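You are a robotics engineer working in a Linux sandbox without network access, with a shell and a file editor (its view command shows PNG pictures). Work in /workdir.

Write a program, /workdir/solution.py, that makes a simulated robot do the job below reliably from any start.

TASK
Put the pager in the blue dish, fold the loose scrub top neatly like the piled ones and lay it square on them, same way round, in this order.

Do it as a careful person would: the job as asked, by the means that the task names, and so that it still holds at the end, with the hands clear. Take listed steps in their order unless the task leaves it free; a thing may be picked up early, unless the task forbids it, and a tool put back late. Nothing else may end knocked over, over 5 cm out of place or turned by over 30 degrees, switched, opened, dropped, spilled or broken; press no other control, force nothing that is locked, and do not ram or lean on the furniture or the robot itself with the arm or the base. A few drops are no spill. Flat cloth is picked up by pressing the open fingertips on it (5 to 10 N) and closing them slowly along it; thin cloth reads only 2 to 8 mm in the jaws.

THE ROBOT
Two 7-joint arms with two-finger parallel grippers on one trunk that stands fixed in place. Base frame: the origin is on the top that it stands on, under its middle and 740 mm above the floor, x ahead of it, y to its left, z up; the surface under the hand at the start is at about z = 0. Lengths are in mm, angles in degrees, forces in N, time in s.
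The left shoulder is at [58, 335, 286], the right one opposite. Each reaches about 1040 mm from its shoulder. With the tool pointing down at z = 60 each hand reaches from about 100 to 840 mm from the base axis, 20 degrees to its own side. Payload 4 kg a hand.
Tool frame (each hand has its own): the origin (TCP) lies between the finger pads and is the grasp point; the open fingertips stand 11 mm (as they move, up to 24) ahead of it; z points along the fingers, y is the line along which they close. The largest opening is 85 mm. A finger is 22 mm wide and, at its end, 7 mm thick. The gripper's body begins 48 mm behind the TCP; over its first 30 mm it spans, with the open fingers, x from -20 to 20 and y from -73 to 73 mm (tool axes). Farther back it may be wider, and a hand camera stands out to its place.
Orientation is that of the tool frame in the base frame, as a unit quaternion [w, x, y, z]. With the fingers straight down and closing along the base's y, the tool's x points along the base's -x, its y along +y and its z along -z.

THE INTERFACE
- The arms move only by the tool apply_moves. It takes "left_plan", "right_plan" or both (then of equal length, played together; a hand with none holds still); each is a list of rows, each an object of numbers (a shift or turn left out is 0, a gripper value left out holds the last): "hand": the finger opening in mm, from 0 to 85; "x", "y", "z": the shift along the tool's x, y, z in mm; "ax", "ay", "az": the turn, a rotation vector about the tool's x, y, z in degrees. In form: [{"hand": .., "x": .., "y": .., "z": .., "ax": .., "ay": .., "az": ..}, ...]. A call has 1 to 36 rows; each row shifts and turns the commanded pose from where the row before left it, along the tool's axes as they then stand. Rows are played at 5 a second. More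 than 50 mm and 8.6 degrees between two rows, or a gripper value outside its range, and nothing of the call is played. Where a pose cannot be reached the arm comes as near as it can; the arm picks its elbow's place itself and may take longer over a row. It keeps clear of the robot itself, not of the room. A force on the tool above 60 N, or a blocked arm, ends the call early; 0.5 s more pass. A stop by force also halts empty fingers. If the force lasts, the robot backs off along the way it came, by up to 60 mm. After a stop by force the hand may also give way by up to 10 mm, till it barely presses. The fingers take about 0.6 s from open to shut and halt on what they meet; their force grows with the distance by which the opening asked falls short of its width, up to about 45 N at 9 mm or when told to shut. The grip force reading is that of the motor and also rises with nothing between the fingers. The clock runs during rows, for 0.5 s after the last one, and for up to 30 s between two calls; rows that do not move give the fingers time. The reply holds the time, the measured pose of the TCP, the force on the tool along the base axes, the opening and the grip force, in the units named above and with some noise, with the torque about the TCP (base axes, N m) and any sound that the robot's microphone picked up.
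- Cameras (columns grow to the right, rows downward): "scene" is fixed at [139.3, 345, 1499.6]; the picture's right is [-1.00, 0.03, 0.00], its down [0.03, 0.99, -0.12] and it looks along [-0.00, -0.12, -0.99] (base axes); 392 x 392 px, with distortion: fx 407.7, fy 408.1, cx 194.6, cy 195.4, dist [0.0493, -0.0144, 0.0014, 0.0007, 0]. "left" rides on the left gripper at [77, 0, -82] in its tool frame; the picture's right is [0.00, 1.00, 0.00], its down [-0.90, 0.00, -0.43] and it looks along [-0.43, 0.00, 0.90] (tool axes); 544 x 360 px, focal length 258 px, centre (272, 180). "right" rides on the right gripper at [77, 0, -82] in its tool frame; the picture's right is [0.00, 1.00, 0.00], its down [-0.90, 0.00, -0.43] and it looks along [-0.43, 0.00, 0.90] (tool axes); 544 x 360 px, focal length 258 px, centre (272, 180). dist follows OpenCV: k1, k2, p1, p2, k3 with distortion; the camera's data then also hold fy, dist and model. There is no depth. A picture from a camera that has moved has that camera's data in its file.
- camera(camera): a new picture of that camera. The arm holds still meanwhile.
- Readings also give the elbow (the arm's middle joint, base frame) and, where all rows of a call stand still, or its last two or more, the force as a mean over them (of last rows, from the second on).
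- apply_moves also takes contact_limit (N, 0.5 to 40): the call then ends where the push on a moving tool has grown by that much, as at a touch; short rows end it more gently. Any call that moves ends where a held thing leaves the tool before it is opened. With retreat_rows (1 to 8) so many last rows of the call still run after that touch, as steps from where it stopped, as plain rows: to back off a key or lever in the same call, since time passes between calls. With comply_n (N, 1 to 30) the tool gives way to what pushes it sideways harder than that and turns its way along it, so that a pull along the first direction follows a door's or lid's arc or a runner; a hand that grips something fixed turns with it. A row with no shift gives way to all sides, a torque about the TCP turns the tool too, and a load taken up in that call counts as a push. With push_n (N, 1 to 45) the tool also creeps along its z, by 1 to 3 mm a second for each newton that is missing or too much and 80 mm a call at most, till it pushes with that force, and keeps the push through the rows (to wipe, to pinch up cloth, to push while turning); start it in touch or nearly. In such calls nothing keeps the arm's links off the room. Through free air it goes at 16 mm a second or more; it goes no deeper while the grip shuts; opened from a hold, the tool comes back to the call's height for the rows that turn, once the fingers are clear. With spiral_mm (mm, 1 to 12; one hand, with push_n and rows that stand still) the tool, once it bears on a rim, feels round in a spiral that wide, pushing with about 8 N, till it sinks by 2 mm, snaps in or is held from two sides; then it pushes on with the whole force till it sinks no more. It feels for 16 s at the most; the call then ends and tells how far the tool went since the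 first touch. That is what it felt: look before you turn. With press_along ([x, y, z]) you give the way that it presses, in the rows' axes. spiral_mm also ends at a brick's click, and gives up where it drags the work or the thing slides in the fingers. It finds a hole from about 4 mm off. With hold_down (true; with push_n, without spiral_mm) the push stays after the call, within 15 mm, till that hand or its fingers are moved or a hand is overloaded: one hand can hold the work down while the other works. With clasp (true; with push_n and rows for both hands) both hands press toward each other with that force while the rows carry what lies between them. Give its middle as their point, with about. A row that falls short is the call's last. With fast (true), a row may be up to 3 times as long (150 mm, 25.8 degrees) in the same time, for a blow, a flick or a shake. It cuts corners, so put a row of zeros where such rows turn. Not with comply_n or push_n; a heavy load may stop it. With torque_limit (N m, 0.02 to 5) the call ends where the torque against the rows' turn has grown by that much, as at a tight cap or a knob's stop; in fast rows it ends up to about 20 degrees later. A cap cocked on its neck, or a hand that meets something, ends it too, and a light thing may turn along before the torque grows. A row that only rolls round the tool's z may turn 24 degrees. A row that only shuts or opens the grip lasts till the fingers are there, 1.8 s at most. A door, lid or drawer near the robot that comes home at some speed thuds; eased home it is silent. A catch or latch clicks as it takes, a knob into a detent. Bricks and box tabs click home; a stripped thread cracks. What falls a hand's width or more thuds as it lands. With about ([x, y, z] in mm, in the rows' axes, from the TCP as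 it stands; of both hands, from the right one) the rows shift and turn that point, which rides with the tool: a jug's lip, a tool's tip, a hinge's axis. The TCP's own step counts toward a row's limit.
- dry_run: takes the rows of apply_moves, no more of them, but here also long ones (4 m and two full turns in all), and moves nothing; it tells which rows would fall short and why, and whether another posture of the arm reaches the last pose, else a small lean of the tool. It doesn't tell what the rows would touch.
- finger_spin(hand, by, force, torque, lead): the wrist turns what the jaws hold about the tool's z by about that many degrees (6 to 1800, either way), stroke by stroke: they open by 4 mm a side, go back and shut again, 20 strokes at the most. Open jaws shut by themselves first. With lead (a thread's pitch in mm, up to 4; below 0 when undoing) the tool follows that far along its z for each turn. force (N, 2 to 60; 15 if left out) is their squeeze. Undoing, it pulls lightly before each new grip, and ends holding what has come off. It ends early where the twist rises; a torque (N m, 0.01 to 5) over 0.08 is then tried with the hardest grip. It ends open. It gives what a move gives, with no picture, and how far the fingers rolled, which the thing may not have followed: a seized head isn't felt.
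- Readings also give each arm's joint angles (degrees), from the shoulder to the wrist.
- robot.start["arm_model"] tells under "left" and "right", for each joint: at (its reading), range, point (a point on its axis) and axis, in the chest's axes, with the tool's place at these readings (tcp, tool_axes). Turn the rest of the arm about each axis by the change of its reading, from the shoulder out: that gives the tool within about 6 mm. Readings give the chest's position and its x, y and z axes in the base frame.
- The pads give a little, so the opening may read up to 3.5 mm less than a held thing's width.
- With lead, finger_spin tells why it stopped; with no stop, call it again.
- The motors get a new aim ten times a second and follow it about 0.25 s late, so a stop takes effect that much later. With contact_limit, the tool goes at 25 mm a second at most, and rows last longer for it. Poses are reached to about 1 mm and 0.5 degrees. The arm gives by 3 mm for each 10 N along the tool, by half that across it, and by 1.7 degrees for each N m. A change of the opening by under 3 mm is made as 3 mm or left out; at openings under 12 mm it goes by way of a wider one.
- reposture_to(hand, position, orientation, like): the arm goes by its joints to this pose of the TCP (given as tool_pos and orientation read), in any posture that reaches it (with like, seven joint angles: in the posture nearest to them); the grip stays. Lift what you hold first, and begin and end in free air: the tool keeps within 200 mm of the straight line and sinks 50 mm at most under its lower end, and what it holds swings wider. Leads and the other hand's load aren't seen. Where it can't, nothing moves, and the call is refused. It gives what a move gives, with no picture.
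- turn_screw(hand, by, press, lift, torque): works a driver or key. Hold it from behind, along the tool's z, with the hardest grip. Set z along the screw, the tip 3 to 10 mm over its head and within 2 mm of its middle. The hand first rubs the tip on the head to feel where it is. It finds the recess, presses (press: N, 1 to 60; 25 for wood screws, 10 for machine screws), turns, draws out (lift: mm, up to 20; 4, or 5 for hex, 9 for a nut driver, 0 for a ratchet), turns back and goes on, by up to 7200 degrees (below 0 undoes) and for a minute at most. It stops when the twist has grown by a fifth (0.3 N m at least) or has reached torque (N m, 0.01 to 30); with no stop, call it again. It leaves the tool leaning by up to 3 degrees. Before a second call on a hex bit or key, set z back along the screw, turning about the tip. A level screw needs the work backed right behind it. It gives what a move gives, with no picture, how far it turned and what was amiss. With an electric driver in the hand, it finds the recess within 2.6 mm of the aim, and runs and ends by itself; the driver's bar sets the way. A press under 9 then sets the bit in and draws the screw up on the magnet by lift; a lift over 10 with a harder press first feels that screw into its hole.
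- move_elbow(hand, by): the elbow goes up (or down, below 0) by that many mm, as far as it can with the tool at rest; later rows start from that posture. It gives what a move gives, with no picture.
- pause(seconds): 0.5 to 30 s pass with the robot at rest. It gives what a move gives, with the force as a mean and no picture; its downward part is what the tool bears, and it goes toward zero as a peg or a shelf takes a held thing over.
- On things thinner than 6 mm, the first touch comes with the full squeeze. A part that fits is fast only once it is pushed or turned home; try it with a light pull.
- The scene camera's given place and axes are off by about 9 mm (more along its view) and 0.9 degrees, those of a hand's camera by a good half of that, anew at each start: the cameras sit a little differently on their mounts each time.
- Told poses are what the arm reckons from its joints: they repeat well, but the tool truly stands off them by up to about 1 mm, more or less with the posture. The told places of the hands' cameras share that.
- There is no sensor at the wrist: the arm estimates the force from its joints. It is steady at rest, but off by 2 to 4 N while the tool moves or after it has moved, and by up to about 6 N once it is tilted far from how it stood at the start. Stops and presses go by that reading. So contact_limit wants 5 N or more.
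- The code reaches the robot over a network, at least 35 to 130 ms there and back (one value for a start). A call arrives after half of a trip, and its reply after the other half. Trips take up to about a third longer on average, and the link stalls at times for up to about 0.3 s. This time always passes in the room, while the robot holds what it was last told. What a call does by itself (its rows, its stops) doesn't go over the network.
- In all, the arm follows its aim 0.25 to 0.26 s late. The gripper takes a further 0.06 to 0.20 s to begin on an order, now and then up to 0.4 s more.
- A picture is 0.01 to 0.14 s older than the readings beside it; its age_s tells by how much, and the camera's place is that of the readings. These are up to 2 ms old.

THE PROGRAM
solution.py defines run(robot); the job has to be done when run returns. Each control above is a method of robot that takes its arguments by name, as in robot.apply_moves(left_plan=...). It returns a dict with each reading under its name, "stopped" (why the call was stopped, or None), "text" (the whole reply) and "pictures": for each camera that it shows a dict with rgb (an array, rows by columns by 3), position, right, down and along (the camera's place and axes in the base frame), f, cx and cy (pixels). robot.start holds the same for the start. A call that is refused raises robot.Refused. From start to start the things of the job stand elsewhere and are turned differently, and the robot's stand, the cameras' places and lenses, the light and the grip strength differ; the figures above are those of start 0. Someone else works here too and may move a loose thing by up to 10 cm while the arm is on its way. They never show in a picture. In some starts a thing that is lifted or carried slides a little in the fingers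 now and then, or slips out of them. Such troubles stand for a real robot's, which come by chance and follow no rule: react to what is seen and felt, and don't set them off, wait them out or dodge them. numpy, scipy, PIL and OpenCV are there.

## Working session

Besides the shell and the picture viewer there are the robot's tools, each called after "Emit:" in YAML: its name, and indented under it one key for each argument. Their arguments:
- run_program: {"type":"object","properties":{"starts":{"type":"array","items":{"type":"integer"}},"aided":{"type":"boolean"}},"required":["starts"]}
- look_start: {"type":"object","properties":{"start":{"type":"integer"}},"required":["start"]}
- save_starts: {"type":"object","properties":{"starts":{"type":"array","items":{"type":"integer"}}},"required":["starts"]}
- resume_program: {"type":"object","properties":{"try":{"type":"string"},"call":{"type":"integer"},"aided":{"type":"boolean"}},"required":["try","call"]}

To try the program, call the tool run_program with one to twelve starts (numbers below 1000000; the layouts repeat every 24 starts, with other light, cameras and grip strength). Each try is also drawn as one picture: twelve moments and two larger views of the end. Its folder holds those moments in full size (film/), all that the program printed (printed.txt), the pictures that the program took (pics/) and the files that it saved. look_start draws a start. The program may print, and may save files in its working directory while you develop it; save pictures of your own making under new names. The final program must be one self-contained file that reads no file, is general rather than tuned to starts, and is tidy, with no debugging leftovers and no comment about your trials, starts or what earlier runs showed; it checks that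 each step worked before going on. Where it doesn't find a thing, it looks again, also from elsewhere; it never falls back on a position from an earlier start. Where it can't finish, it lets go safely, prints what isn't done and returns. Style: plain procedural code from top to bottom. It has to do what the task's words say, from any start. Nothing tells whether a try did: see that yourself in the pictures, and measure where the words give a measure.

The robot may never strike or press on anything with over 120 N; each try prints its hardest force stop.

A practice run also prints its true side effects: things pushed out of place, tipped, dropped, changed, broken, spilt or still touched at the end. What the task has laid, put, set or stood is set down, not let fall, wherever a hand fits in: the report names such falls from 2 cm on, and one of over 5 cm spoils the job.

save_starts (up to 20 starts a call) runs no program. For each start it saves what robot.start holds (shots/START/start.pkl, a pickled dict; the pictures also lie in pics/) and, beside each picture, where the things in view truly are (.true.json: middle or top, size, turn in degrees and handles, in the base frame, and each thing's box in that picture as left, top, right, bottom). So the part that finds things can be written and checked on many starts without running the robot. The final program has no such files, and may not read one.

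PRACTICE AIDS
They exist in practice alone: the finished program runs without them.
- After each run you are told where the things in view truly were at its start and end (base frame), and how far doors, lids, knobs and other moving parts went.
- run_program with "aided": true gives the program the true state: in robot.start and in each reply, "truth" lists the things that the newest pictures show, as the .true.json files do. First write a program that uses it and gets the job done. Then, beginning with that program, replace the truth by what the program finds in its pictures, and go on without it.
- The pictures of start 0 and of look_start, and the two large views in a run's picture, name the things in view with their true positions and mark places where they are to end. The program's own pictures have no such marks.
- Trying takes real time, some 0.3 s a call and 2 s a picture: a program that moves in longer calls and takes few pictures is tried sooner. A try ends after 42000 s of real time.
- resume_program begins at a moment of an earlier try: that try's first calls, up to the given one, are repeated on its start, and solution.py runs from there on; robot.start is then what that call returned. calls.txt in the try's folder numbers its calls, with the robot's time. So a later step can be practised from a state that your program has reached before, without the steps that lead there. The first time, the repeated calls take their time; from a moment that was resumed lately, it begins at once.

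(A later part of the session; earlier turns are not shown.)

```bash
cd /workdir; cat src/d_steps.py | head -420
```

```text
# ---------------------------------------------------------------- looking

def look(hand):
    """A prepared picture from a hand's camera; the first ones also tell how it sits on its mount."""
    picture = state["robot"].camera(camera=hand)["pictures"][hand]
    dbg_look(hand, picture) #DBG
    pose, opening, errors = pose_of(hand), reading(hand, "width"), state["mount errors"][hand]
    if opening > 80 and len(errors) < 5:
        error = mount_error(picture, pose, opening)
        if error is not None:
            errors.append(error)
            dbg('  mount', hand, error * [1, 1, 1, 57.3]) #DBG
    return prepare(picture, pose, opening, np.median(errors, 0) if errors else np.zeros(4))


def viewpoint(hand, xy, z, heading):
    """An aim at height z that shows xy; where the hand has to lean, it stays back."""
    lean, inward = 6 * unit(heading) * (z > 350), -unit(outward(hand, xy))
    for back in range(0, 400, 20):
        target = aim(hand, xy + back * inward, z, heading, lean)
        if z * np.tan(np.radians((lean - target[4:]) @ inward)) < back + 40:
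            break
    return target


def hover(spots):
    """Brings the open hands to where they show {hand: (xy, z, heading)}."""
    travel({hand: viewpoint(hand, *spot) for hand, spot in spots.items()})


def seek(hand, name, spot, find):
    """Looks from (xy, z, heading) till find() sees the thing, from higher up and other sides if need be."""
    xy, z, heading = spot
    for higher, turn in ((0, 0), (100, -35), (min(300, 520 - z), 25)):
        hover({hand: (xy, z + higher, heading + turn)})
        found = find([look(hand)])
        if found is not None:
            return found
        dbg('  not seen:', name) #DBG
    raise Trouble(f"could not find {name}")


def easy_heading(hand, xy, heading):
    """This heading or its opposite: the one that winds the wrist less and keeps the camera off the robot."""
    out = outward(hand, xy)

    def trouble(angle):
        posts = (np.zeros(2), SHOULDER[HANDS[hand == "left"]][:2])
        return abs(angle - out) + 2 * max(0, 150 - min(norm(xy + 77 * unit(angle) - post) for post in posts))

    return min((out + wrap(heading + turn - out) for turn in (0, 180)), key=trouble)


# ---------------------------------------------------------------- places
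# In the room's frame x = 0 is the table's far edge and y = 0 the side of the pile.
# The top is folded in a lane along the robot's front: x = 0 is its near fold, y = 0 its hem.

def room(x, y):
    return to_base(state["room"], (x, y))


def in_room(xy):
    return to_local(state["room"], xy)


def lane(x, y):
    return to_base(state["lane"], (x, y))


def facing(angle):
    return state["lane"][1] + angle


def off_pile(points):
    return clearance(state["pile"], PILE_SIZE, points)


def set_room(edge, pile):
    side = to_local(edge, to_base(pile, PILE_OUTLINE))[:, 1].max() + 8
    state["room"], state["pile"] = (to_base(edge, (0, side)), edge[1]), pile


def set_lane():
    """Lays the lane clear of the pile, the dish, the arms' feet and the table's edges.

    Its side is 1 if it lies to the robot's left, where both hands reach the hem, and -1 if it
    lies to the right, where both reach the shoulders.
    """
    origins = np.stack(np.meshgrid(np.arange(80, 190, 3.0), np.arange(-600, 0, 3.0)), -1).reshape(-1, 1, 2)
    cloth = [(x, y) for x in range(0, 391, 39) for y in (0, 40, 80, 120, 250, 400, 550)]
    choices = []
    for angle in range(-15, 16):
        frames = (origins, angle)
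        pile = off_pile(to_base(frames, cloth)).min(1)
        hand, collar = (clearance(state["dish"], DISH_SIZE, to_base(frames, points)).min(1) for points in
                        ([(-45, 640), (0, 655)], [(60, 685), (135, 670), (210, 685), (340, 625)]))
        depths = -in_room(to_base(frames, [(415, 550), (275, 650), (0, 0)]))[..., 0]
        feet = -to_local(frames, [SHOULDER[name][:2] for name in HANDS])[..., 0].max(1)
        wishes = ((pile, 44, 4), (pile, 56, 0.1), (hand, 12, 2), (collar, 0, 0.1), (feet, 100, 0.5),
                  (depths.min(1), 22, 1), (TABLE_DEPTH - depths.max(1), 0, 2))
        cost = sum(weight * np.maximum(least - gap, 0) ** 2 for gap, least, weight in wishes)
        ahead, aside = (to_base(frames, (0, -HEM / 2))[:, 0] @ axes_of((0, angle)).T).T
        cost = cost + 2 * angle ** 2 + 0.1 * (ahead - 167) ** 2 + 0.02 * (abs(aside) - 210) ** 2
        choices.append((cost.min(), angle, origins[cost.argmin(), 0]))
    _, angle, origin = min(choices)
    state["lane"] = (origin, float(angle))
    state["side"] = 1 if lane(0, -HEM / 2)[1] > 0 else -1


# ---------------------------------------------------------------- the steps

def survey():
    """Finds the table's edge, the pile, the loose top, the dish and the pager."""
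    finders = {"edge": find_table_edge,
               "pile": lambda pictures: find_pile(pictures, (450, 0), 850, 50),
               "top": lambda pictures: find_loose_top(pictures, (450, 0), 850),
               "dish": lambda pictures: find_dish(pictures, (450, 0), 850),
               "pager": lambda pictures: find_pager(pictures[-1:], (350, -200), 550)
               or find_pager(pictures[-2:-1], (350, 200), 550)}
    found = dict.fromkeys(finders)
    for spots in (((380, 300), (380, -300)), ((450, 50), (680, -470)), ((250, 600), (300, -100))):
        travel({hand: aim(hand, spot, 490, 0, (12, 0)) for hand, spot in zip(HANDS, spots)})
        pictures = [look(hand) for hand in HANDS]
        found = {name: found[name] or find(pictures) for name, find in finders.items()}
        if all(found.values()):
            state.update(found)
            set_room(found["edge"], found["pile"])
            dbg('survey', {k: (v[0].round().tolist(), round(v[1], 1)) for k, v in found.items()}) #DBG
            return
    raise Trouble("could not find the " + " or the ".join(name for name in found if not found[name]))


def locate_pager(hand, near):
    """The pager's frame as seen from right above it."""
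    for _ in range(4):
        pager = seek(hand, "the pager", (near[0], 150, easy_heading(hand, near[0], near[1])),
                     lambda pictures: find_pager(pictures, near[0], 1.1 * reading(hand, "tool_pos")[2]))
        dbg('  pager', pager[0], round(pager[1]), round(state['score'], 2)) #DBG
        if norm(pager[0] - pose_of(hand)[0][:2]) < 25 and pose_of(hand)[0][2] < 200:
            break
        near = pager
    return pager


def pick_pager(hand, pager):
    """Grips the pager across its width, with the fingertips just clear of what it lies on."""
    heading = easy_heading(hand, pager[0], pager[1])
    move({hand: [aim(hand, pager[0], z, heading, level=True) for z in (90, 50)]}, opening=70)
    move({hand: [aim(hand, pager[0], 22, heading, level=True)]}, 10, contact_limit=8)
    if state["reply"]["stopped"]:
        rise([hand], 5)
    set_opening([hand], 37)
    if abs(reading(hand, "width") - PAGER_SIZE[1]) > 6:
        raise Trouble("the fingers missed the pager")
    return aim_now(hand)[2]


def bring_pager(hand, grip_height):
    """Carries the pager low over the table and sets it down in the dish, wherever that now is."""
    start, dish, z = aim_now(hand), state["dish"], grip_height + 45
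    heading = easy_heading(hand, dish[0], dish[1] + 90)
    ys = in_room(start[:2])[1], in_room(dish[0])[1]
    way = [shifted(start, z=45)]
    if abs(ys[1] - ys[0]) > 250:
        way += [aim(hand, room(-150, y), z, turn) for y, turn in zip(np.linspace(*ys, 5)[[1, 3]], (start[3], heading))]
    move({hand: way + [aim(hand, dish[0], z, heading)]}, 35)
    seen = find_outline([look(hand)], "dish", rectangle(DISH_SIZE), dish, DISH_HEIGHT - 2)
    for higher in (130, 260):
        if seen is None:
            move({hand: [aim(hand, dish[0], z + higher, heading)]})
            seen = find_dish([look(hand)], dish[0], 300)
    if seen is None:
        raise Trouble("could not find the dish")
    state["dish"], heading = seen, heading + wrap(seen[1] + 90 - heading, 180)
    move({hand: [aim(hand, seen[0], height, heading, level=True) for height in (z, z - 12)]})
    for limit in (6, 8):
        move({hand: [aim(hand, seen[0], 22, heading, level=True)]}, 10, contact_limit=limit)
        if aim_now(hand)[2] < grip_height + 9:
            break
    if reading(hand, "width") < PAGER_SIZE[1] - 6:
        raise Trouble("the pager slipped out of the fingers")
    dbg_status('set down') #DBG
    set_opening([hand], 62)
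    rise([hand], 60)


def put_pager_in_dish():
    upright = np.zeros((1, 2))
    hand = min(HANDS, key=lambda hand: sum(strain(hand, xyz(state[name][0], 25), upright)[0]
                                           for name in ("pager", "dish")))
    other = HANDS[hand == "left"]
    hover({other: (SHOULDER[other][:2] + (330, 150 if other == "left" else -150), 350, 0)})
    pager = state["pager"]
    for _ in range(7):
        pager = locate_pager(hand, pager)
        if norm(pager[0] - state["dish"][0]) < 200:
            state["dish"] = seek(hand, "the dish", (state["dish"][0], 220, aim_now(hand)[3]),
                                 lambda pictures: find_dish(pictures, state["dish"][0], 300))
            corners = to_local(state["dish"], to_base(pager, rectangle(PAGER_SIZE)))
            dbg('  in dish', abs(corners).max(0)) #DBG
            if np.all(abs(corners) < np.array(DISH_SIZE) / 2):
                return
        try:
            bring_pager(hand, pick_pager(hand, pager))
        except Trouble as trouble:
            print(f"Taking the pager anew: {trouble}.")
            let_go()
        now = aim_now(hand)
        pager = (now[:2], now[3])
    raise Trouble("the pager would not stay in the fingers")


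def over_pile(turn=-90):
    return state["pile"][0], 440, state["pile"][1] + turn


def over_packet():
    return state["packet"][0], 440, state["packet"][1] - 90 * state["side"]


def locate_pile(turn=-90):
    return seek("right", "the pile", over_pile(turn),
                lambda pictures: find_pile(pictures, state["pile"][0], 420, state.get("pile height", 60) - 10))


def measure_pile():
    """Finds the pile's place and, by a light touch, its height."""
    set_room(state["edge"], locate_pile())
    xy, heading = state["pile"][0], aim_now("right")[3]
    move({"right": [aim("right", xy, 150, heading, level=True)]})
    move({"right": [aim("right", xy, 20, heading, level=True)]}, 10, contact_limit=7)
    state["pile height"] = aim_now("right")[2] - tip_height(aim_now("right"), 85)
    dbg_status('pile height %.1f' % state["pile height"]) #DBG
    rise(["right"], 150)


def locate_shoulder():
    """The loose top's frame as seen from right above its flat shoulder."""
    top = state["top"]
    for _ in range(4):
        hover({"left": (to_base(top, (-55, -230)), 150, top[1] - 28)})
        seen = find_outline([look("left")], "cloth", neck_outline(-330, -60), top, 3, 30)
        if seen is not None and norm(to_local(top, to_base(seen, (-55, -230))) - (-55, -230)) < 20:
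            return seen
        middle = to_base(top, (-150, -50))
        top = seen or seek("left", "the loose top", (middle, 480, top[1]),
                           lambda pictures: find_loose_top(pictures, middle, 600))
    raise Trouble("could not find the loose top's shoulder")


def spread_top():
    """Lifts the top by a shoulder and the hem's corner on that side, and lays it out in the lane, face up."""
    set_lane()
    dbg('lane', state["lane"], state["side"]) #DBG
    top, flip = locate_shoulder(), 90 * (state["side"] - 1)
    pinch({"left": (to_base(top, (shoulder_x(232) - 6.5, -232)), top[1] - 28, 0)})
    carry({"left": [(to_base(top, (-70, -120)), 220, top[1] + 20)]})
    corner = seek("right", "the hem's corner", (to_base(top, (-145, -365)), 170, top[1] + 150 + flip),
                  lambda pictures: find_hem_corner(pictures, top))
    dbg('corner', corner[0], round(corner[1])) #DBG
    pinch({"right": (to_base(corner, (23, 23)), corner[1] + 90 + flip, 0)}, height=-1)
    near = 115 + max(to_local(state["lane"], SHOULDER[hand][:2])[0] for hand in HANDS)
    far = 453
    while far > 350 and (min(off_pile(lane(far - 5, y)) for y in (25, 125)) < 40 or in_room(lane(far, 605))[0] > 20):
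        far -= 5
    dbg('near', near, 'far', far) #DBG
    way = [(238, 630), (near + 120, 600), (near, far - near + 35), (far - 300, 340), (far, 40)]
    left = [(278, 425, 330, 45), (258, 545, 500, 70)] + [(x, 605, z, 70) for x, z in way]
    right = [(238, 85, 250, 130), (248, 50, 500, 100)] + [(min(x, far - 5), 25, z, 90) for x, z in way]
    carry({"left": [(lane(x, y), z, facing(turn)) for x, y, z, turn in left],
           "right": [(lane(x, y), z, facing(turn + flip)) for x, y, z, turn in right]})
    release(facing(0), [(5, 0, 0), (7, 15, 0)], opening=40)
    state["body"] = (lane(far - 212, 665), facing(90))


def look_at_top(right, left, find_hem):
    """Looks at both ends of the top as it lies in the lane.

    Gives the picture of the neck, the neck's frame and what find_hem() sees in the body's frame.
    """
    body, heading = state["body"], facing(90 * state["side"])
    spots = {hand: (to_base(body, (x, -30)), 280, heading) for hand, x in zip(HANDS, (-60, HEM + 60))}
    hover(spots)

    def find_neck(pictures):
        neck = find_outline(pictures, "cloth", neck_outline(right, left), body, 4)
        return neck and (pictures, neck)

    pictures, neck = seek("left", "the collar", spots["left"], find_neck)
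    state["body"] = (neck[0], facing(90))
    dbg('neck', neck[0], round(neck[1] - facing(90), 1)) #DBG
    return pictures, neck, seek("right", "the hem", spots["right"], find_hem)


def hem_near(pictures, y):
    """The hem's edge at y of the body's frame; its usual place if it touches the pile."""
    hem = edge_point(pictures, state["body"], (HEM, y), 180, z=3)
    return np.array([HEM, y]) if hem is None and off_pile(to_base(state["body"], (HEM, y))) < 33 else hem


def table_width(frame, point):
    """How far the table reaches from a point of a frame, straight across the lane."""
    return -in_room(to_base(frame, point))[0] / unit(facing(0) - state["room"][1])[0]


def turn_over():
    """Lifts the top by its far fold line and lays it face down toward the robot, that side folded in."""
    _, neck, hem = look_at_top(-150, 130, lambda pictures: hem_near(pictures, -161))
    spots = to_base(neck, (shoulder_x(152) - 18, -152)), to_base(state["body"], hem + (22, 0))
    dbg('hem', hem, 'spots', spots) #DBG
    heading = facing(90 * state["side"])
    pinch({hand: (spot, heading, 0) for hand, spot in zip(HANDS, spots)})
    past_edge = table_width(state["lane"], (0, 450)) < 460
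    hang = [(488, 520), (488, 400)] if past_edge else [(560, 540), (470, 450)]
    way = [(to_local(state["lane"], spots[0])[0] - 28, 100), (338, 540), *hang, (288, 300), (70, 110), (0, 33)]
    carry({hand: [(lane(x, y), z, heading) for x, z in way] for hand, y in zip(HANDS, (631, 25))})
    release(facing(180), [(20, 0, 0), (22, 15, 0)])
    state["body"] = (lane(135, 666), facing(90))


def fold_far_side():
    """Folds the far side in by its sleeve and the hem's corner."""
    pictures, _, (near, far) = look_at_top(-250, 60, lambda shown: find_strip_end(shown, state["body"], (125, 255)))
    body, heading = state["body"], facing(90 * state["side"])
    reach = min(table_width(body, (-120, 0)) - 20, 275)
    sleeve = edge_point(pictures, body, (shoulder_x(reach - 15), 15 - reach), 0, 20, 3)
    fold = edge_point(pictures, body, (-100, 138), 90)
    if sleeve is None or fold is None:
        raise Trouble("the top does not lie flat")
    half = np.clip(SHOULDER_WIDTH - fold[1] + 4, 134, 148)
    spots = {"left": np.array([sleeve[0] - 36, -reach]), "right": far + (22, 22)}
    travels = {"left": 2 * (reach - half - 27), "right": 2 * (near[1] - far[1] - 22 - HEM_WIDTH - 22)}
    dbg('near', near, 'far', far, 'fold', fold, 'sleeve', sleeve, 'reach', reach, 'travels', travels) #DBG
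    pinch({hand: (to_base(body, spot), heading, 0) for hand, spot in spots.items()}, height=0)
    ways = {}
    for hand, spot in spots.items():
        radius = (travels[hand] - 18) / 2
        arc = [(18 + radius * (1 - c), 29 + 0.9 * radius * s) for c, s in map(unit, range(30, 180, 30))]
        ways[hand] = [(to_base(body, spot + (0, y)), z, heading) for y, z in arc + [(travels[hand], 36)]]
    carry(ways, 25)
    release(facing(180), [(31, 0, 0), (33, 15, 0)])


def look_at_strip():
    """Checks the top as folded lengthwise. Gives the picture of its neck, its hem's corners and its chest's middle."""
    halves = (SHOULDER_WIDTH / 2,) * 2
    pictures, _, corners = look_at_top(-110, 110, lambda pictures: find_strip_end(pictures, state["body"], halves))
    sides = [edge_point(pictures, state["body"], (-150, side * halves[0]), side * 90, 160) for side in (1, -1)]
    dbg('strip', corners, sides, [edge_point(pictures, state["body"], (x, -141), -90, 8) for x in (-40, -70, -100, -130)]) #DBG
    if any(side is None for side in sides) or corners[0][1] - corners[1][1] > HEM_WIDTH + 45:
        raise Trouble("the sides did not stay folded")
    return pictures, corners, (sides[0] + sides[1]) / 2


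def bite_corners(left, right, toward):
    """Bites two corners of the strip, given in the body's frame. Gives the frame of that end, x along the strip."""
    spots = dict(zip(HANDS, to_base(state["body"], [left, right])))
    middle = (spots["left"] + spots["right"]) / 2
    end = (middle, azimuth(to_base(state["body"], toward) - middle))
    heading = end[1] - 90 * state["side"]
    hover({hand: (spot, 200, heading) for hand, spot in spots.items()})
    pinch({hand: (spot, heading, 0) for hand, spot in spots.items()}, 42, 3, end[1], 4)
    state["bites"] = {hand: to_local(end, spot) for hand, spot in spots.items()}
    dbg_peek() #DBG
    return end


def carry_end(*legs):
    """Carries the bitten end along legs of (frame, [(x, z, slope of the cloth), ...]); a slanting end stays so."""
    carry({hand: [(to_base(frame, (x - inset * unit(slope)[0], 0.99 * y)), 24 + z - inset * unit(slope)[1],
                   frame[1] - 90 * state["side"]) for frame, way in legs for x, z, slope in way]
           for hand, (inset, y) in state["bites"].items()})


def lay_end_down(frame, way):
    """Brings the bitten end down low and taut along a way, and strokes it flat."""
    carry_end((frame, way))
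    release(frame[1], [(0, -3, 0), (55, -3, 0), (57, 15, 0)])


def fold_hem_over():
    """Draws the strip toward the pile by its hem, and folds the hem over to the shoulders: face down."""
    _, (near, far), chest = look_at_strip()
    hem = bite_corners(far + (15, 6), near + (15, -6), chest)
    carry_end((hem, [(27, 80, 130), (57, 200, 110), (-23, 260, 130), (-133, 260, 140), (22, 280, 90), (110, 265, 60)]))
    guess = (to_base(hem, (402 - COLLAR_TIP, 0)), hem[1])
    pictures = [look(hand) for hand in HANDS]
    neck = ((find_outline(pictures, "cloth", neck_outline(-125, 125), guess, 4) or guess)[0], hem[1])
    sides = [edge_point(pictures, neck, (-110, side * SHOULDER_WIDTH / 2), side * 90, 100) for side in (1, -1)]
    chest = to_base(neck, (-110, 0) if any(side is None for side in sides) else (sides[0] + sides[1]) / 2)
    chest = (chest, azimuth(chest - hem[0]))
    dbg('mid-arc', neck[0], sides, 'axis', hem[1], chest[1]) #DBG
    lay_end_down(chest, [(-105, 190, 45), (-48, 90, 25), (-20, 36, 10), (0, 18, 0)])
    state["packet"] = (to_base(chest, (110 + COLLAR_TIP - PILE_SIZE[0] / 2, 0)), chest[1])


def fold_shoulders_over():
    """Draws the strip beside the pile by its shoulders, and folds them over the hem: face up.

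    The hands stay low, or the sleeves would fall open.
    """
    pictures, corners, _ = look_at_strip()
    shoulders = find_shoulders(pictures, state["body"])
    dbg('shoulders', shoulders) #DBG
    if shoulders is None:
        raise Trouble("could not find the strip's shoulders")
    neck = bite_corners(shoulders[0] + (-25, -9), shoulders[1] + (-25, 9), np.mean(corners, 0))
    guess = (room(-385, 232), state["room"][1] + 192)
    carry_end((neck, [(-15, 50, 150)]),
              (guess, [(-420, 80, 140), (-575, 100, 130), (-450, 130, 100), (-340, 115, 50), (-170, 115, 28)]))
    pictures = [look(hand) for hand in HANDS]
    sides = [edge_point(pictures, guess, (-70, side * HEM_WIDTH / 2), side * 90, 80, 10, 70) for side in (1, -1)]
    end = edge_point(pictures, guess, (0, 0), 0, 220, 6, 70)
    aside = 0 if any(side is None for side in sides) else (sides[0][1] + sides[1][1]) / 2
    hem = to_base(guess, (0 if end is None else end[0], aside))
    hem = (hem, azimuth(hem - to_base(guess, (-575, 0))))
    dbg('mid-arc', sides, end, in_room(hem[0]), hem[1] - state["room"][1]) #DBG
    lay_end_down(hem, [(-66, 120, 24), (-6, 115, 20), (20, 70, 12), (30, 32, 6), (34, 14, 0)])
```

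```bash
cd /workdir; sed -n 420,577p src/d_steps.py; cat src/z_debug.py; cat dev/build.sh dev/exp.sh
```

```text
    lay_end_down(hem, [(-66, 120, 24), (-6, 115, 20), (20, 70, 12), (30, 32, 6), (34, 14, 0)])
    state["packet"] = (to_base(hem, (85 - PILE_SIZE[0] / 2, 0)), hem[1])


def fold_across():
    if state["side"] > 0:
        fold_hem_over()
    else:
        fold_shoulders_over()


def turn_packet():
    """Slides the folded top round so that both hands reach its collar, clear of the robot's post."""
    if state["side"] > 0:
        (x, y, turn), lag, presses = (-275, 238, 24), 12, (85, -130)
    else:
        (x, y, turn), lag, presses = (-160, 215, 172), 4, (-130, 80)
    start, angle = state["packet"]
    end, turn = room(x, y), wrap(state["room"][1] + turn - angle)
    frames = [(start + (end - start) * share, angle + turn * share) for share in np.linspace(0, 1, 11)]
    press_and_slide({hand: [(to_base(frame, (press, 0)), frame[1] + 90 * (state["side"] - 1)) for frame in frames]
                     for hand, press in zip(HANDS, presses)}, 17, 4, 60)
    state["packet"] = (end, angle + turn + lag)


def locate_packet():
    """The folded top's frame (origin between its shoulders), its length from there and its width."""
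    guess, side = state["packet"], state["side"]
    packet, length = seek("left", "the folded top", over_packet(), lambda pictures: find_packet(pictures, guess))
    if side < 0:
        untwist("left", aim_now("left"))
    hover({hand: (to_base(packet, (-35, y * side)), 140, packet[1] - 90 * side) for hand, y in zip(HANDS, (150, -55))})
    shoulders = find_shoulders([look(hand) for hand in HANDS], packet)
    dbg('packet', packet, 'length', length, 'near', shoulders) #DBG
    if shoulders is None:
        raise Trouble("could not find the folded top's shoulders")
    return (to_base(packet, shoulders.mean(0)), packet[1]), length, shoulders[0, 1] - shoulders[1, 1]


def carry_packet(frame, way, floor=0):
    """Carries the packet's held end through [(x, z), ...] of a frame."""
    ways = {hand: [] for hand in HANDS}
    for hand, (y, lean) in state["grips"].items():
        for x, z in way:
            xy = to_base(frame, (x, y))
            ways[hand].append((xy, 24 + floor + z, frame[1] - 90, lean * unit(outward(hand, xy))))
    carry(ways, 32)


def lay_on_pile():
    """Takes the packet by its shoulders and hem and lays it on the pile, fold first.

    A face-down packet turns over on the way. A face-up one goes to a pile that the left
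    hand only reaches leaning, and that lean makes it hang a little aside.
    """
    side, floor = state["side"], state["pile height"]
    hover({"left": over_packet(), "right": over_pile(90)})
    views = [locate_pile(turn) for turn in (90, -90)]
    pile = state["pile"] = ((views[0][0] + views[1][0]) / 2, views[0][1] + wrap(views[1][1] - views[0][1]) / 2)
    packet, length, width = locate_packet()
    half, heading, hem = width / 2 - 42, packet[1] - 90 * side, 2 * length - 640
    state["grips"] = {"left": (half, 0 if side > 0 else 42), "right": (-half, 0)}
    opening, creep = 85, 36
    inside = float(np.clip(hem + 35 - opening, 5 if side > 0 else 26, 30))
    dbg('inside', inside) #DBG
    spots = {hand: to_base(packet, (-inside - opening / 2, y * side)) for hand, (y, _) in state["grips"].items()}
    pinch({hand: (spot, heading, 0) for hand, spot in spots.items()},
          opening, -2, packet[1] + 180, 10, creep, inside + 8 if side > 0 else 0)
    if side < 0:
        lean_grip("left", norm(aim("left", to_base(pile, (70, -half)), floor + 35, pile[1] + 90)[4:]))
    dbg_peek() #DBG

    held, hang = (to_base(packet, (-inside - opening / 2 - creep, 0)), heading + 90), length - inside - opening
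    lift = [(-10, 60), (-50, 190), (-110, 310), (-130, 400)] if side > 0 else [(0, 400)]
    carry_packet(held, lift)
    fold = (to_base(pile, ((8 if side > 0 else -5) - length / 2, 0)), pile[1] + 180)
    between = ((to_base(held, (lift[-1][0], 0)) + fold[0]) / 2, held[1] + wrap(fold[1] - held[1]) / 2)
    carry_packet(between, [(0, 430)])
    landing = fold if side > 0 else (to_base(fold, (5, 15)), fold[1])
    carry_packet(landing, [(30, hang + 70), (30, hang + 25), (20, hang - 10), (-25, hang - 55)], floor)
    carry_packet(fold, [(-120, hang - 130), (70 - hang, 90), (-hang, 25) if side > 0 else (8 - hang, 50)], floor)
    if side > 0:
        release(pile[1], [(44, 0, 12), (88 + inside, -4, 24), (123 + inside, -12, 24)])
    else:
        unpinch(pile[1], opening, floor)
        hover({"left": (room(-200, 400), 300, facing(0))})
        dbg_extra(81) #DBG
        for y in (-half - 10, half + 10):
            stroke = [(to_base(pile, (x, y)), pile[1] + 90) for x in range(104, 150, 5)]
            press_and_slide({"right": stroke}, floor + 7, 5, 0)


def check_result():
    """Looks whether the top lies square on the pile, lettering up."""
    pile, z = state["pile"], state["pile height"]

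    def find(pictures):
        words = lettering(pictures, pile[0], 200, z + 22)
        return words and (*words, patches(pictures, "cloth", pile[0], 400, z + 22)[0]["border"])

    hover({"left": (room(-200, 400), 300, facing(0)), "right": over_pile()})
    middle, angle, border = seek("right", "the lettering", over_pile(), find)
    shift = to_local(pile, middle) - LETTERING - (PILE_SIZE[0] / 2 - COLLAR_TIP, 0)
    overhang = abs(to_local(pile, border)).max(0) - np.array(PILE_SIZE) / 2
    dbg('lettering', shift, wrap(angle - pile[1] - 90, 180), 'overhang', overhang) #DBG
    dbg_extra() #DBG
    if np.any(abs(shift) > (45, 25)) or max(overhang) > 25 or abs(wrap(angle - pile[1] - 90, 180)) > 15:
        raise Trouble("the top does not lie square on the pile")


def let_go():
    """Lowers what the hands hold till it rests, opens them and lifts them clear."""
    holding = [hand for hand in HANDS if 0.3 < reading(hand, "width") < PAGER_SIZE[1] + 6]
    if holding:
        move({hand: [shifted(aim_now(hand), z=min(0, 26 - aim_now(hand)[2]))] for hand in holding}, contact_limit=8)
    low = [hand for hand in HANDS if aim_now(hand)[2] < 200]
    if low or holding:
        set_opening(set(low + holding), 62)
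        rise(set(low + holding), 100)


def attempt(step):
    """Does a step. If the cloth slips out, lays it back where it was taken and begins the step anew."""
    for _ in range(2):
        try:
            return step()
        except Slip as slip:
            print(f"Taking the top anew: {slip}.")
            dbg_status('SLIP'); dbg_peek() #DBG
            holding = [hand for hand in HANDS if holds(hand)]
            if holding:
                move({hand: [shifted(state["pinches"][hand], z=z) for z in (40, 4)] for hand in holding}, 25)
            let_go()
    return step()


STEPS = [("finding the things", survey), ("putting the pager in the dish", put_pager_in_dish),
         ("measuring the pile", measure_pile), ("spreading the top", spread_top),
         ("turning it over", turn_over), ("folding its far side", fold_far_side),
         ("folding it across", fold_across), ("turning the packet", turn_packet),
         ("laying it on the pile", lay_on_pile), ("checking that it lies square", check_result)]


def run(robot):
    state.update({"robot": robot, "reply": robot.start, "pinches": {}, "mount errors": {hand: [] for hand in HANDS}})
    first = dbg_begin(robot) #DBG
    for index, (_, step) in enumerate(STEPS):
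        if dbg_step(index, first): continue #DBG
        try:
            attempt(step)
        except (Trouble, robot.Refused) as trouble:
            print(f"Stopped: {trouble}. Not done: {', '.join(name for name, _ in STEPS[index:])}.")
            try:
                let_go()
            except (Trouble, robot.Refused) as trouble:
                print(f"Could not clear the hands: {trouble}.")
            return
    print("The pager is in the dish and the folded top lies on the pile.")


# dev only
import os, pickle, time
np.set_printoptions(precision=1, suppress=True, linewidth=200)
RESUME = None  #RESUME
STOP = 99
D = {"t0": time.time(), "n": 0, "truth": None}
def fmt(a):
    if isinstance(a, (float, np.floating)): return '%.4g' % a
    if isinstance(a, dict): return '{' + ', '.join(f'{k}: {fmt(v)}' for k, v in a.items()) + '}'
    if isinstance(a, (list, tuple)): return '(' + ' '.join(map(fmt, a)) + ')'
    return str(a)
def dbg(*a):
    with open('log.txt', 'a') as f: print(*map(fmt, a), file=f)
def dbg_status(tag):
    r = state["reply"]
    dbg(' ', tag, 't=%.0f/%.0f' % (r['time_s'], time.time() - D['t0']), r['stopped'] and 'STOP' or '', *[f"|{h[0]} {[round(v) for v in r[h+'_tool_pos']]} w{r[h+'_width']} F{[round(v) for v in r[h+'_contact_force']]} j3={round(r[h+'_joint angles'][2])}" for h in HANDS])
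def dbg_call(paths, first, options):
    if state["reply"]["stopped"]: dbg('   STOPPED', state["reply"]["stopped"][:90])
    for h, p in paths.items():
        t = p[min(len(p), first + 36) - 1]; pos, R = pose_of(h)
        e = norm(pos - pose_at(t)[0]); a = np.degrees(Rotation.from_matrix(R.T @ orientation(t[3], t[4:])).magnitude())
        if (e > 6.5 or a > 2.5) and not options: dbg('   SHORT', h, round(e, 1), round(a, 1), t.round(), reading(h, 'joint angles'))
def dbg_truth():
    for t in D["truth"] or []:
        if t['name'] == 'teal scrub top' and t['centre'] != D.get('last'):
            f = lambda a: [int(v) for v in a]; c = t['own_corners']; D['last'] = t['centre']
            dbg('   TRUE H-', f(c[0]), 'H+', f(c[1]), 'T+', f(c[2]), 'T-', f(c[3]), 'neck', f(t['neck']), 'top', t['top_z'])
            if D['step'] >= 8:
                fr = state['packet'] if t['centre'][2] < 40 else state['pile']
                if D['step'] == 9 or t['centre'][2] < 40: dbg('   CORNERS', [tuple(f(to_local(fr, q[:2]))) + (int(q[2]),) for q in t['corners']], 'neck', f(to_local(fr, t['neck'][:2])), 'H', [f(to_local(fr, q[:2])) for q in c[:2]], t['lies_open'])
def dbg_look(hand, picture):
    dbg_truth()
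    pickle.dump((picture, pose_of(hand), reading(hand, 'width'), state["mount errors"][hand]), open('look%02d_%d_%s.pkl' % (D['n'], D['step'], hand[0]), 'wb')); D['n'] += 1
def dbg_peek():
    for hand in HANDS:
        p = state["robot"].camera(camera=hand)["pictures"][hand]; dbg_truth()
        cv2.imwrite('peek%02d_%d_%s.png' % (D['n'], D['step'], hand[0]), p['rgb'][:, :, ::-1]); D['n'] += 1
class Spy:
    def __init__(s, robot): s.robot = robot; s.Refused = robot.Refused; s.calls = 0
    def __getattr__(s, name):
        def call(**k):
            s.calls += 1; r = getattr(s.robot, name)(**k)
            if name == 'camera': D["truth"] = r.get('truth')
            return r
        return call
def dbg_begin(robot):
    state["robot"] = Spy(robot)
    if not RESUME or robot.start.get('time_s', 9) < 1: return 0
    state.update(pickle.load(open(f'/workdir/runs/{RESUME[0]}/state{RESUME[1]}.pk', 'rb')))
    state["reply"] = robot.start if 'left_tool_pos' in robot.start else robot.pause(seconds=0.5)
    return RESUME[1]
def dbg_step(index, first):
    if index < first or index > STOP: return True
    D['step'] = index
    pickle.dump({k: v for k, v in state.items() if k not in ('robot', 'reply')}, open(f'state{index}.pk', 'wb'))
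    dbg('==', index, STEPS[index][0], 'calls', state["robot"].calls, 't=%.0f/%.0f' % (state["reply"]['time_s'], time.time() - D['t0']))
def dbg_extra(tag=91):
    pile = state["pile"]; step, D['step'] = D['step'], tag; back = aim_now("right"); heading = pile[1] + (90 if tag < 90 else -90)
    for x in (-65, 65):
        hover({"right": (to_base(pile, (x - 10, 10 if tag < 90 else -50 if state['side'] < 0 else -10)), 320, heading)}); look("right")
    D['step'] = step
def dbg_packet(): pass
#!/bin/bash
# build.sh [final | RUN STEP]
cd /workdir
if [ "$1" = final ]; then cat src/[a-y]_*.py | grep -v '#DBG' > solution.py
else cat src/[a-z]_*.py > solution.py
  [ -n "$1" ] && sed -i "s/^RESUME = None/RESUME = ('$1', $2)/" solution.py
fi
python3 -m py_compile solution.py && wc -l solution.py; python3 -m pyflakes solution.py 2>/dev/null
#!/bin/bash
# exp.sh file : sources + experiment file -> solution.py
cd /workdir; cat src/[a-z]_*.py "$1" > solution.py; python3 -m py_compile solution.py && echo built
```

```bash
cd /workdir; cat src/c_vision.py; ls runs | tail -30
```

```text
# ---------------------------------------------------------------- pictures

def project(picture, points):
    """Pixels of base points; those behind the camera fall outside the picture."""
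    ray = points - picture["position"]
    depth = np.maximum(ray @ picture["along"], 1e-3)
    return np.stack([picture["cx"] + picture["f"] * (ray @ picture["right"]) / depth,
                     picture["cy"] + picture["f"] * (ray @ picture["down"]) / depth], -1)


def sample(pictures, name, xy, z):
    """The named map's values at places at height z, each from the nearest camera that shows it; else nan."""
    points = np.concatenate([xy, np.full(xy.shape[:-1] + (1,), float(z))], -1)
    values, nearest = np.full(xy.shape[:-1], np.nan, np.float32), np.inf
    for picture in pictures:
        pixels = np.clip(project(picture, points), -10, 5000).astype(np.float32)
        seen = cv2.remap(picture[name], pixels[..., 0], pixels[..., 1], cv2.INTER_LINEAR, borderValue=np.nan)
        distance = np.where(np.isnan(seen), np.inf, np.linalg.norm(points - picture["position"], axis=-1))
        values, nearest = np.where(distance < nearest, seen, values), np.minimum(distance, nearest)
    return values


def finger_edges(side, opening):
    """Points on four edges of an open fingertip, in the tool frame, clockwise for the right one."""
    inner, outer, tip = side * opening / 2, side * (opening / 2 + 7.3), 11.0
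    edges = [((11, outer, tip - 11), (11, outer, tip - 2)),
             ((11, outer - side, tip), (11, inner + 1.5 * side, tip)),
             ((9, inner, tip), (-8, inner, tip)),
             ((-10.5, inner, tip - 3), (-10.5, inner, tip - 22))]
    return np.array([np.linspace(a, b, 8) for a, b in edges])


def corrected(picture, error):
    """The picture with its camera shifted along its own axes and rolled."""
    right, down, along = picture["right"], picture["down"], picture["along"]
    return dict(picture, position=picture["position"] + error[0] * right + error[1] * down + error[2] * along,
                right=right + error[3] * down, down=down - error[3] * right)


def mount_error(picture, pose, opening):
    """The correction that puts the open fingertips where the picture has them; None if unclear."""
    light = np.log(cv2.GaussianBlur(picture["rgb"].astype(np.float32).mean(2), (0, 0), 0.8) + 10)
    error = np.zeros(4)
    for search in (np.arange(-36, 36.1, 1.0), np.arange(-4, 4.1, 0.2)):
        shifts = np.stack(np.meshgrid(search, search), -1).reshape(-1, 2)
        camera, rows, found = corrected(picture, error), [], []
        for side in (-1, 1):
            points = pose[0] + finger_edges(side, opening) @ pose[1].T
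            pixels = project(camera, points)
            along = pixels[:, -1:] - pixels[:, :1]
            across = 1.5 * side * along[..., ::-1] * [-1, 1] / np.linalg.norm(along, axis=2, keepdims=True)
            contrast = 0
            for sign in (1, -1):
                at = ((pixels + sign * across).reshape(-1, 2) + shifts[:, None]).astype(np.float32)
                contrast = contrast + sign * cv2.remap(light, at[..., 0], at[..., 1], cv2.INTER_LINEAR)
            score = np.sqrt(np.maximum(contrast.reshape(-1, 4, 8).mean(2), 0)).mean(1)
            if score.max() < 0.45:
                return None
            u, v = (pixels[2, 0] - [picture["cx"], picture["cy"]]) / picture["f"]
            depth = (points[2, 0] - camera["position"]) @ camera["along"]
            rows += [[-1 / depth, 0, u / depth, v], [0, -1 / depth, v / depth, -u]]
            found += list(shifts[score.argmax()] / picture["f"])
        error = error + np.linalg.solve(rows, found)
    return error


def prepare(picture, pose, opening, error):
    """The picture with its camera corrected, and maps of what it shows (nan where the fingers are)."""
    picture = corrected(picture, error)
    rgb = cv2.GaussianBlur(picture["rgb"].astype(np.float32), (0, 0), 0.7) + 2
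    plain = rgb[rgb.max(2) < 1.3 * rgb.min(2)]
    if len(plain) > 2000:
        light = plain.mean(1)
        white = np.median(plain[light >= np.percentile(light, 70)], 0)
    else:
        white = np.full(3, 2 * np.median(rgb))
    rgb = rgb / white
    red, green, blue = rgb[..., 0], rgb[..., 1], rgb[..., 2]
    cloth = np.minimum(((green - red) / (green + red) - 0.12) * 8, (1.17 - blue / green) * 5)
    cloth = np.where(rgb.max(2) < 0.09, -1, cloth)
    dish = np.minimum(blue / red - 1.9, (blue / green - 1.45) * 2)
    lime = np.where(green > red, np.clip((green - blue) / (green + blue) * 10 - 0.3, 0, 1), 0) * (cloth < 0)
    tips = project(picture, pose[0] + np.array([[13, -opening / 2, 26 - opening / 6],
                                                [-11, -opening / 2, 26 - opening / 6],
                                                [-11, opening / 2, 26 - opening / 6]]) @ pose[1].T)
    rows, columns = np.mgrid[:rgb.shape[0], :rgb.shape[1]]
    aside = abs(columns - tips[1:, 0].mean()) - (tips[2, 0] - tips[1, 0]) / 2
    below = rows - tips[0, 1] + 1
    hidden = (below > 0) & (aside > -6) & ((aside < 38 + 1.3 * below) | (below > 80)) | (below > 115)
    maps = {"cloth": np.clip(cloth, -1, 1), "dish": np.clip(dish, -1, 1), "light": rgb.mean(2), "lime": lime}
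    for name, image in maps.items():
        picture[name] = np.where(hidden, np.nan, image).astype(np.float32)
    return picture


def plan_view(pictures, name, middle, reach, z, step):
    """A map of the named kind on the plane at height z, and the place of each of its cells."""
    span = np.arange(-reach, reach, step)
    cells = np.asarray(middle) + np.stack(np.meshgrid(span, span, indexing="ij"), -1)
    return sample(pictures, name, cells, z), cells


def patches(pictures, name, middle, reach, z, step=2.0, close=6.0):
    """Connected patches of the named kind, holes filled, largest first."""
    values, cells = plan_view(pictures, name, middle, reach, z, step)
    kernel = np.ones((2 * round(close / step / 2) + 1,) * 2, np.uint8)
    mask = cv2.morphologyEx((values > 0).astype(np.uint8), cv2.MORPH_CLOSE, kernel)
    unseen, found = cv2.dilate(np.isnan(values).astype(np.uint8), np.ones((5, 5), np.uint8)), []
    for contour in cv2.findContours(mask, cv2.RETR_EXTERNAL, cv2.CHAIN_APPROX_NONE)[0]:
        area = cv2.contourArea(contour) * step ** 2
        if area > 500:
            border = cells[contour[:, 0, 1], contour[:, 0, 0]]
            centre, size, angle = cv2.minAreaRect(border.astype(np.float32))
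            found.append({"frame": (np.array(centre), angle if size[0] > size[1] else angle + 90),
                          "size": np.array([max(size), min(size)]) + step, "area": area, "border": border,
                          "whole": unseen[contour[:, 0, 1], contour[:, 0, 0]].mean() < 0.12})
    return sorted(found, key=lambda patch: -patch["area"])


def stations(lines, spacing=6.0):
    """Points along counter-clockwise outlines, with their outward normals."""
    points, normals = [], []
    for line in lines:
        for a, b in zip(np.array(line[:-1], float), np.array(line[1:], float)):
            count = max(1, round(norm(b - a) / spacing))
            points += [a + (b - a) * (k + 0.5) / count for k in range(count)]
            normals += [unit(azimuth(b - a) - 90)] * count
    return np.array(points), np.array(normals)


def edge_gaps(pictures, name, points, normals, z, reach):
    """How far along each normal the nearest outer edge lies, and which points are in view."""
    steps = np.arange(-reach - 4, reach + 4.1, 1.0)
    values = sample(pictures, name, points[:, None] + steps[:, None] * normals[:, None], z)
    leaves = (values[:, :-7] > 0) & (values[:, 3:-4] > 0) & (values[:, 4:-3] <= 0) & (values[:, 7:] <= 0)
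    at = steps[3:-4] + 0.5
    nearest = np.where(leaves, abs(at), np.inf).argmin(1)
    return np.where(leaves.any(1), at[nearest], np.nan), np.isfinite(values[:, len(steps) // 2])


def align(pictures, name, lines, frame, z, reach=40, slack=4.0):
    """Moves a frame till its outlines lie on the picture's edges. Also gives the share that does."""
    local, local_normals = stations(lines)
    for scale in np.geomspace(reach, slack, 8):
        points, normals = to_base(frame, local), local_normals @ axes_of(frame)
        gaps, _ = edge_gaps(pictures, name, points, normals, z, min(reach, round(2 * scale)))
        pivot, seen = points.mean(0), np.isfinite(gaps)
        arms = points - pivot
        rows = np.column_stack([normals, (arms[:, 0] * normals[:, 1] - arms[:, 1] * normals[:, 0]) / 100])[seen]
        weighted = rows / (1 + (gaps[seen, None] / scale * 2) ** 2)
        move = np.linalg.solve(weighted.T @ rows + 0.3 * np.eye(3), weighted.T @ gaps[seen])
        turn = np.degrees(move[2] / 100)
        frame = (to_base((pivot + move[:2], turn), frame[0] - pivot), frame[1] + turn)
    gaps, in_view = edge_gaps(pictures, name, to_base(frame, local), local_normals @ axes_of(frame), z, reach)
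    return frame, (abs(gaps) < slack).sum() / max(in_view.sum(), 0.4 * len(local))


def edge_point(pictures, frame, point, facing, length=50, z=8, reach=45):
    """The cloth's edge near a point of a frame, facing that way, in the frame; None if unseen."""
    points = point + np.arange(-length / 2, length / 2 + 1, 4.0)[:, None] * unit(facing + 90)
    normals = np.tile(unit(facing + frame[1]), (len(points), 1))
    gaps, _ = edge_gaps(pictures, "cloth", to_base(frame, points), normals, z, reach)
    return point + np.nanmedian(gaps) * unit(facing) if np.isfinite(gaps).mean() > 0.4 else None


def lettering(pictures, middle, reach, z):
    """Middle and direction of the white lettering on the cloth, or None."""
    values, cells = plan_view(pictures, "cloth", middle, reach, z, 1.5)
    light, _ = plan_view(pictures, "light", middle, reach, z, 1.5)
    cloth = (values > 0).astype(np.uint8)
    if not cloth.any():
        return None
    inside = cv2.erode(cv2.morphologyEx(cloth, cv2.MORPH_CLOSE, np.ones((21, 21), np.uint8)), np.ones((7, 7), np.uint8))
    letters = ((inside > 0) & (values < 0.6) & (light > 1.22 * np.median(light[cloth > 0]))).astype(np.uint8)
    count, labels = cv2.connectedComponents(cv2.dilate(letters, np.ones((7, 7), np.uint8)))
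    best = None
    for label in range(1, count):
        points = cells[(labels == label) & (letters > 0)]
        if len(points) > 60:
            spread, directions = np.linalg.eigh(np.cov(points.T))
            if 18 < np.sqrt(spread[1]) < 40 and np.sqrt(spread[0]) < 9 and (best is None or len(points) > best[0]):
                best = len(points), points.mean(0), azimuth(directions[:, 1])
    return best and best[1:]


# ---------------------------------------------------------------- finding the things

def find_table_edge(pictures):
    """The table's far edge as a frame whose x points off the table, or None."""
    points, slopes = [], []
    for picture in pictures:
        light, cells = plan_view([picture], "light", (450, 0), 800, 0, 4.0)
        things = np.fmax(*[sample([picture], name, cells, 0) for name in ("cloth", "dish")]) > 0
        slope = np.stack(np.gradient(np.log(light + 0.1)), -1)
        keep = (np.linalg.norm(slope, axis=2) > 0.02) & (cv2.dilate(things.astype(np.uint8), np.ones((9, 9))) == 0)
        points.append(cells[keep])
        slopes.append(np.clip(slope[keep], -0.2, 0.2))
    points, slopes = np.concatenate(points), np.concatenate(slopes)
    best, bell = (0, 0, 0), np.exp(-(np.arange(-6, 7) / 3) ** 2)
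    for angles in (np.arange(-80, 80.1, 1.0), np.arange(-1, 1.01, 0.2)):
        for angle in best[1] + angles:
            drops = np.histogram(points @ unit(angle), np.arange(199, 1000, 2), weights=-slopes @ unit(angle))[0]
            drops = np.convolve(drops, bell, "same")
            best = max(best, (drops.max(), angle, 200 + 2 * drops.argmax()))
    return (best[2] * unit(best[1]), best[1]) if best[0] > 12 else None


def find_pager(pictures, middle, reach, z=PAGER_HEIGHT):
    """The pager's frame, by matching a drawing of its face, or None."""
    best, angles = (0, np.asarray(middle), 0), np.arange(0, 360, 15.0)
    for step in (2.0, 1.0):
        span = np.arange(-46, 46.1, step)
        grid = np.stack(np.meshgrid(span, span, indexing="ij"), -1)
        light, cells = plan_view(pictures, "light", best[1], reach + 46, z, step)
        lime = np.nan_to_num(sample(pictures, "lime", cells, z))
        coloured = np.fmax(*[sample(pictures, name, cells, z) for name in ("cloth", "dish")]) > 0
        light = np.where(coloured | np.isnan(light), 0.7, np.minimum(light, 0.9)).astype(np.float32)
        half, best = len(span) // 2, (0, *best[1:])
        for angle in best[2] + angles:
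            x, y = np.moveaxis(to_local((0, angle), grid), -1, 0)
            display = (abs(x) < 30) & (abs(y - 7) < 10)
            keys = (abs(x) < 26) & (abs(wrap(x, 19)) < 6) & (abs(y + 13) < 4)
            body = (abs(x) < PAGER_SIZE[0] / 2) & (abs(y) < PAGER_SIZE[1] / 2) & ~display & ~keys
            score = 0
            for seen, drawn in ((light, ~body), (lime, display)):
                drawn = cv2.GaussianBlur(drawn.astype(np.float32), (0, 0), 2 / step)
                spread = np.sqrt(abs(cv2.blur(seen ** 2, x.shape) - cv2.blur(seen, x.shape) ** 2)) + 0.02
                match = cv2.filter2D(seen, -1, (drawn - drawn.mean()) / drawn.std() / drawn.size) / spread
                score = score + match[half:-half, half:-half] / 2
            row, column = np.unravel_index(score.argmax(), score.shape)
            if score[row, column] > best[0]:
                best = score[row, column], cells[row + half, column + half], angle
        reach, angles = 8, np.arange(-12, 12.1, 1.5)
    state['score']=best[0] #DBG
    return best[1:] if best[0] > 0.48 else None


def find_dish(pictures, middle, reach):
    """The blue dish's frame, or None."""
    for picture in pictures:
        for patch in patches([picture], "dish", middle, reach, DISH_HEIGHT / 2):
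            if patch["whole"] and np.all(abs(patch["size"] - 8 - DISH_SIZE) < 22):
                return patch["frame"]
    return None


def find_pile(pictures, middle, reach, z):
    """The frame of the pile's top piece, x toward its collar, or None."""
    for picture in pictures:
        for patch in patches([picture], "cloth", middle, reach, z, 4.0):
            if patch["whole"] and np.all(abs(patch["size"] - PILE_SIZE) < 50):
                centre, angle = patch["frame"]
                fits = [align([picture], "cloth", [PILE_OUTLINE], (centre, angle + turn), z, 24) for turn in (0, 180)]
                frame, share = max(fits, key=lambda fit: fit[1])
                if share > 0.45:
                    return frame
    return None


def find_outline(pictures, name, outline, guess, z, reach=40):
    """The frame near a guessed one in which an outline lies on the picture's edges, or None."""
    frame, share = align(pictures, name, [outline], guess, z, reach)
    dbg('  outline', name, 'moved', to_local(guess, frame[0]), round(frame[1] - guess[1], 1), 'share', round(share, 2)) #DBG
    return frame if share > 0.55 else None


def find_loose_top(pictures, middle, reach):
    """The loose top's frame, from its lettering and the shoulder on that side, or None."""
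    for picture in pictures:
        for patch in patches([picture], "cloth", middle, reach, 6, 4.0):
            found = patch["size"][0] > 450 and lettering([picture], patch["frame"][0], 220, 8)
            for turn in (-90, 90) if found else ():
                guess = (to_base((found[0], found[1] + turn), np.negative(LETTERING)), found[1] + turn)
                frame, share = align([picture], "cloth", [neck_outline(-340, -60)], guess, 4, 30)
                if share > 0.7:
                    return frame
    return None


def find_hem_corner(pictures, top):
    """The hem's corner that lay under the flat sleeve, as a frame with the cloth between its axes."""
    near = to_base(top, (-145, -375))
    borders = [patch["border"] for patch in patches(pictures, "cloth", near, 160, 2) if patch["area"] > 3000]
    borders = [border for border in borders if np.median(to_local(state["room"], border)[:, 1]) > 0]
    if not borders:
        return None
    tip = borders[0][np.argmax(borders[0] @ unit(top[1] - 70))]
    return find_outline(pictures, "cloth", [(0, 90), (0, 0), (90, 0)], (tip, top[1] + 65), 2, 25)


def find_strip_end(pictures, body, half_widths):
    """The hem's two corners, near the robot and far from it, in the body's frame; None if unseen."""
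    corners = []
    for side, half in zip((1, -1), half_widths):
        edge = edge_point(pictures, body, (HEM + 60, side * half), side * 90)
        if edge is None:
            return None
        hem = edge_point(pictures, body, (HEM, edge[1] - side * 25), 180, 30)
        corners.append(np.array([HEM if hem is None else hem[0], edge[1]]))
    return corners


def find_shoulders(pictures, packet):
    """The folded top's shoulder edges and its sides beside them, left and right; None if unseen."""
    sides = [edge_point(pictures, packet, (-35, side * SHOULDER_WIDTH / 2), side * 90, 24, 10, 35) for side in (1, -1)]
    ends = [edge_point(pictures, packet, (0, side * 108), 0, 16, 3, 30) for side in (1, -1)]
    if any(edge is None for edge in sides + ends):
        return None
    return np.array([[end[0], side[1]] for end, side in zip(ends, sides)])


def find_packet(pictures, guess):
    """The folded top's frame (origin between its shoulders) and its length from there; None if unseen."""
    for patch in patches(pictures, "cloth", guess[0], 300, 12, 1.5):
        if patch["whole"] and np.all(abs(patch["size"] - PILE_SIZE) < 70):
            frame = (patch["frame"][0], guess[1] + wrap(patch["frame"][1] - guess[1], 180))
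            edges = [edge_point(pictures, frame, (x, side * patch["size"][1] / 2), side * 90, 60, 12)
                     for x in (-120, 90) for side in (1, -1)]
            if all(edge is not None for edge in edges):
                back, front = to_base(frame, (edges[0] + edges[1]) / 2), to_base(frame, (edges[2] + edges[3]) / 2)
                frame = (front, azimuth(front - back))
                outline = to_local(frame, patch["border"])[:, 0]
                shoulders = find_shoulders(pictures, (to_base(frame, (outline.max() - 22, 0)), frame[1]))
                dbg('  packet L', round(outline.max() - np.percentile(outline, 8)), 'W', round(edges[0][1] - edges[1][1]), round(edges[2][1] - edges[3][1]), shoulders) #DBG
                if shoulders is not None:
                    front = outline.max() - 22 + shoulders[:, 0].mean()
                    return (to_base(frame, (front, 0)), frame[1]), front - np.percentile(outline, 8)
    return None
045_start24
045_start51
045_start63
045_start64
045_start67
045_start72
046_start64
046_start82
047_start32
047_start46
048_start64
049_start64
050_start64
051_start64
052_start64
053_start64
054_start64
055_start64
056_start29
056_start51
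057_start64
058_start200
058_start201
059_start202
059_start203
060_start207
060_start211
061_start211
062_start87
062_start88
```

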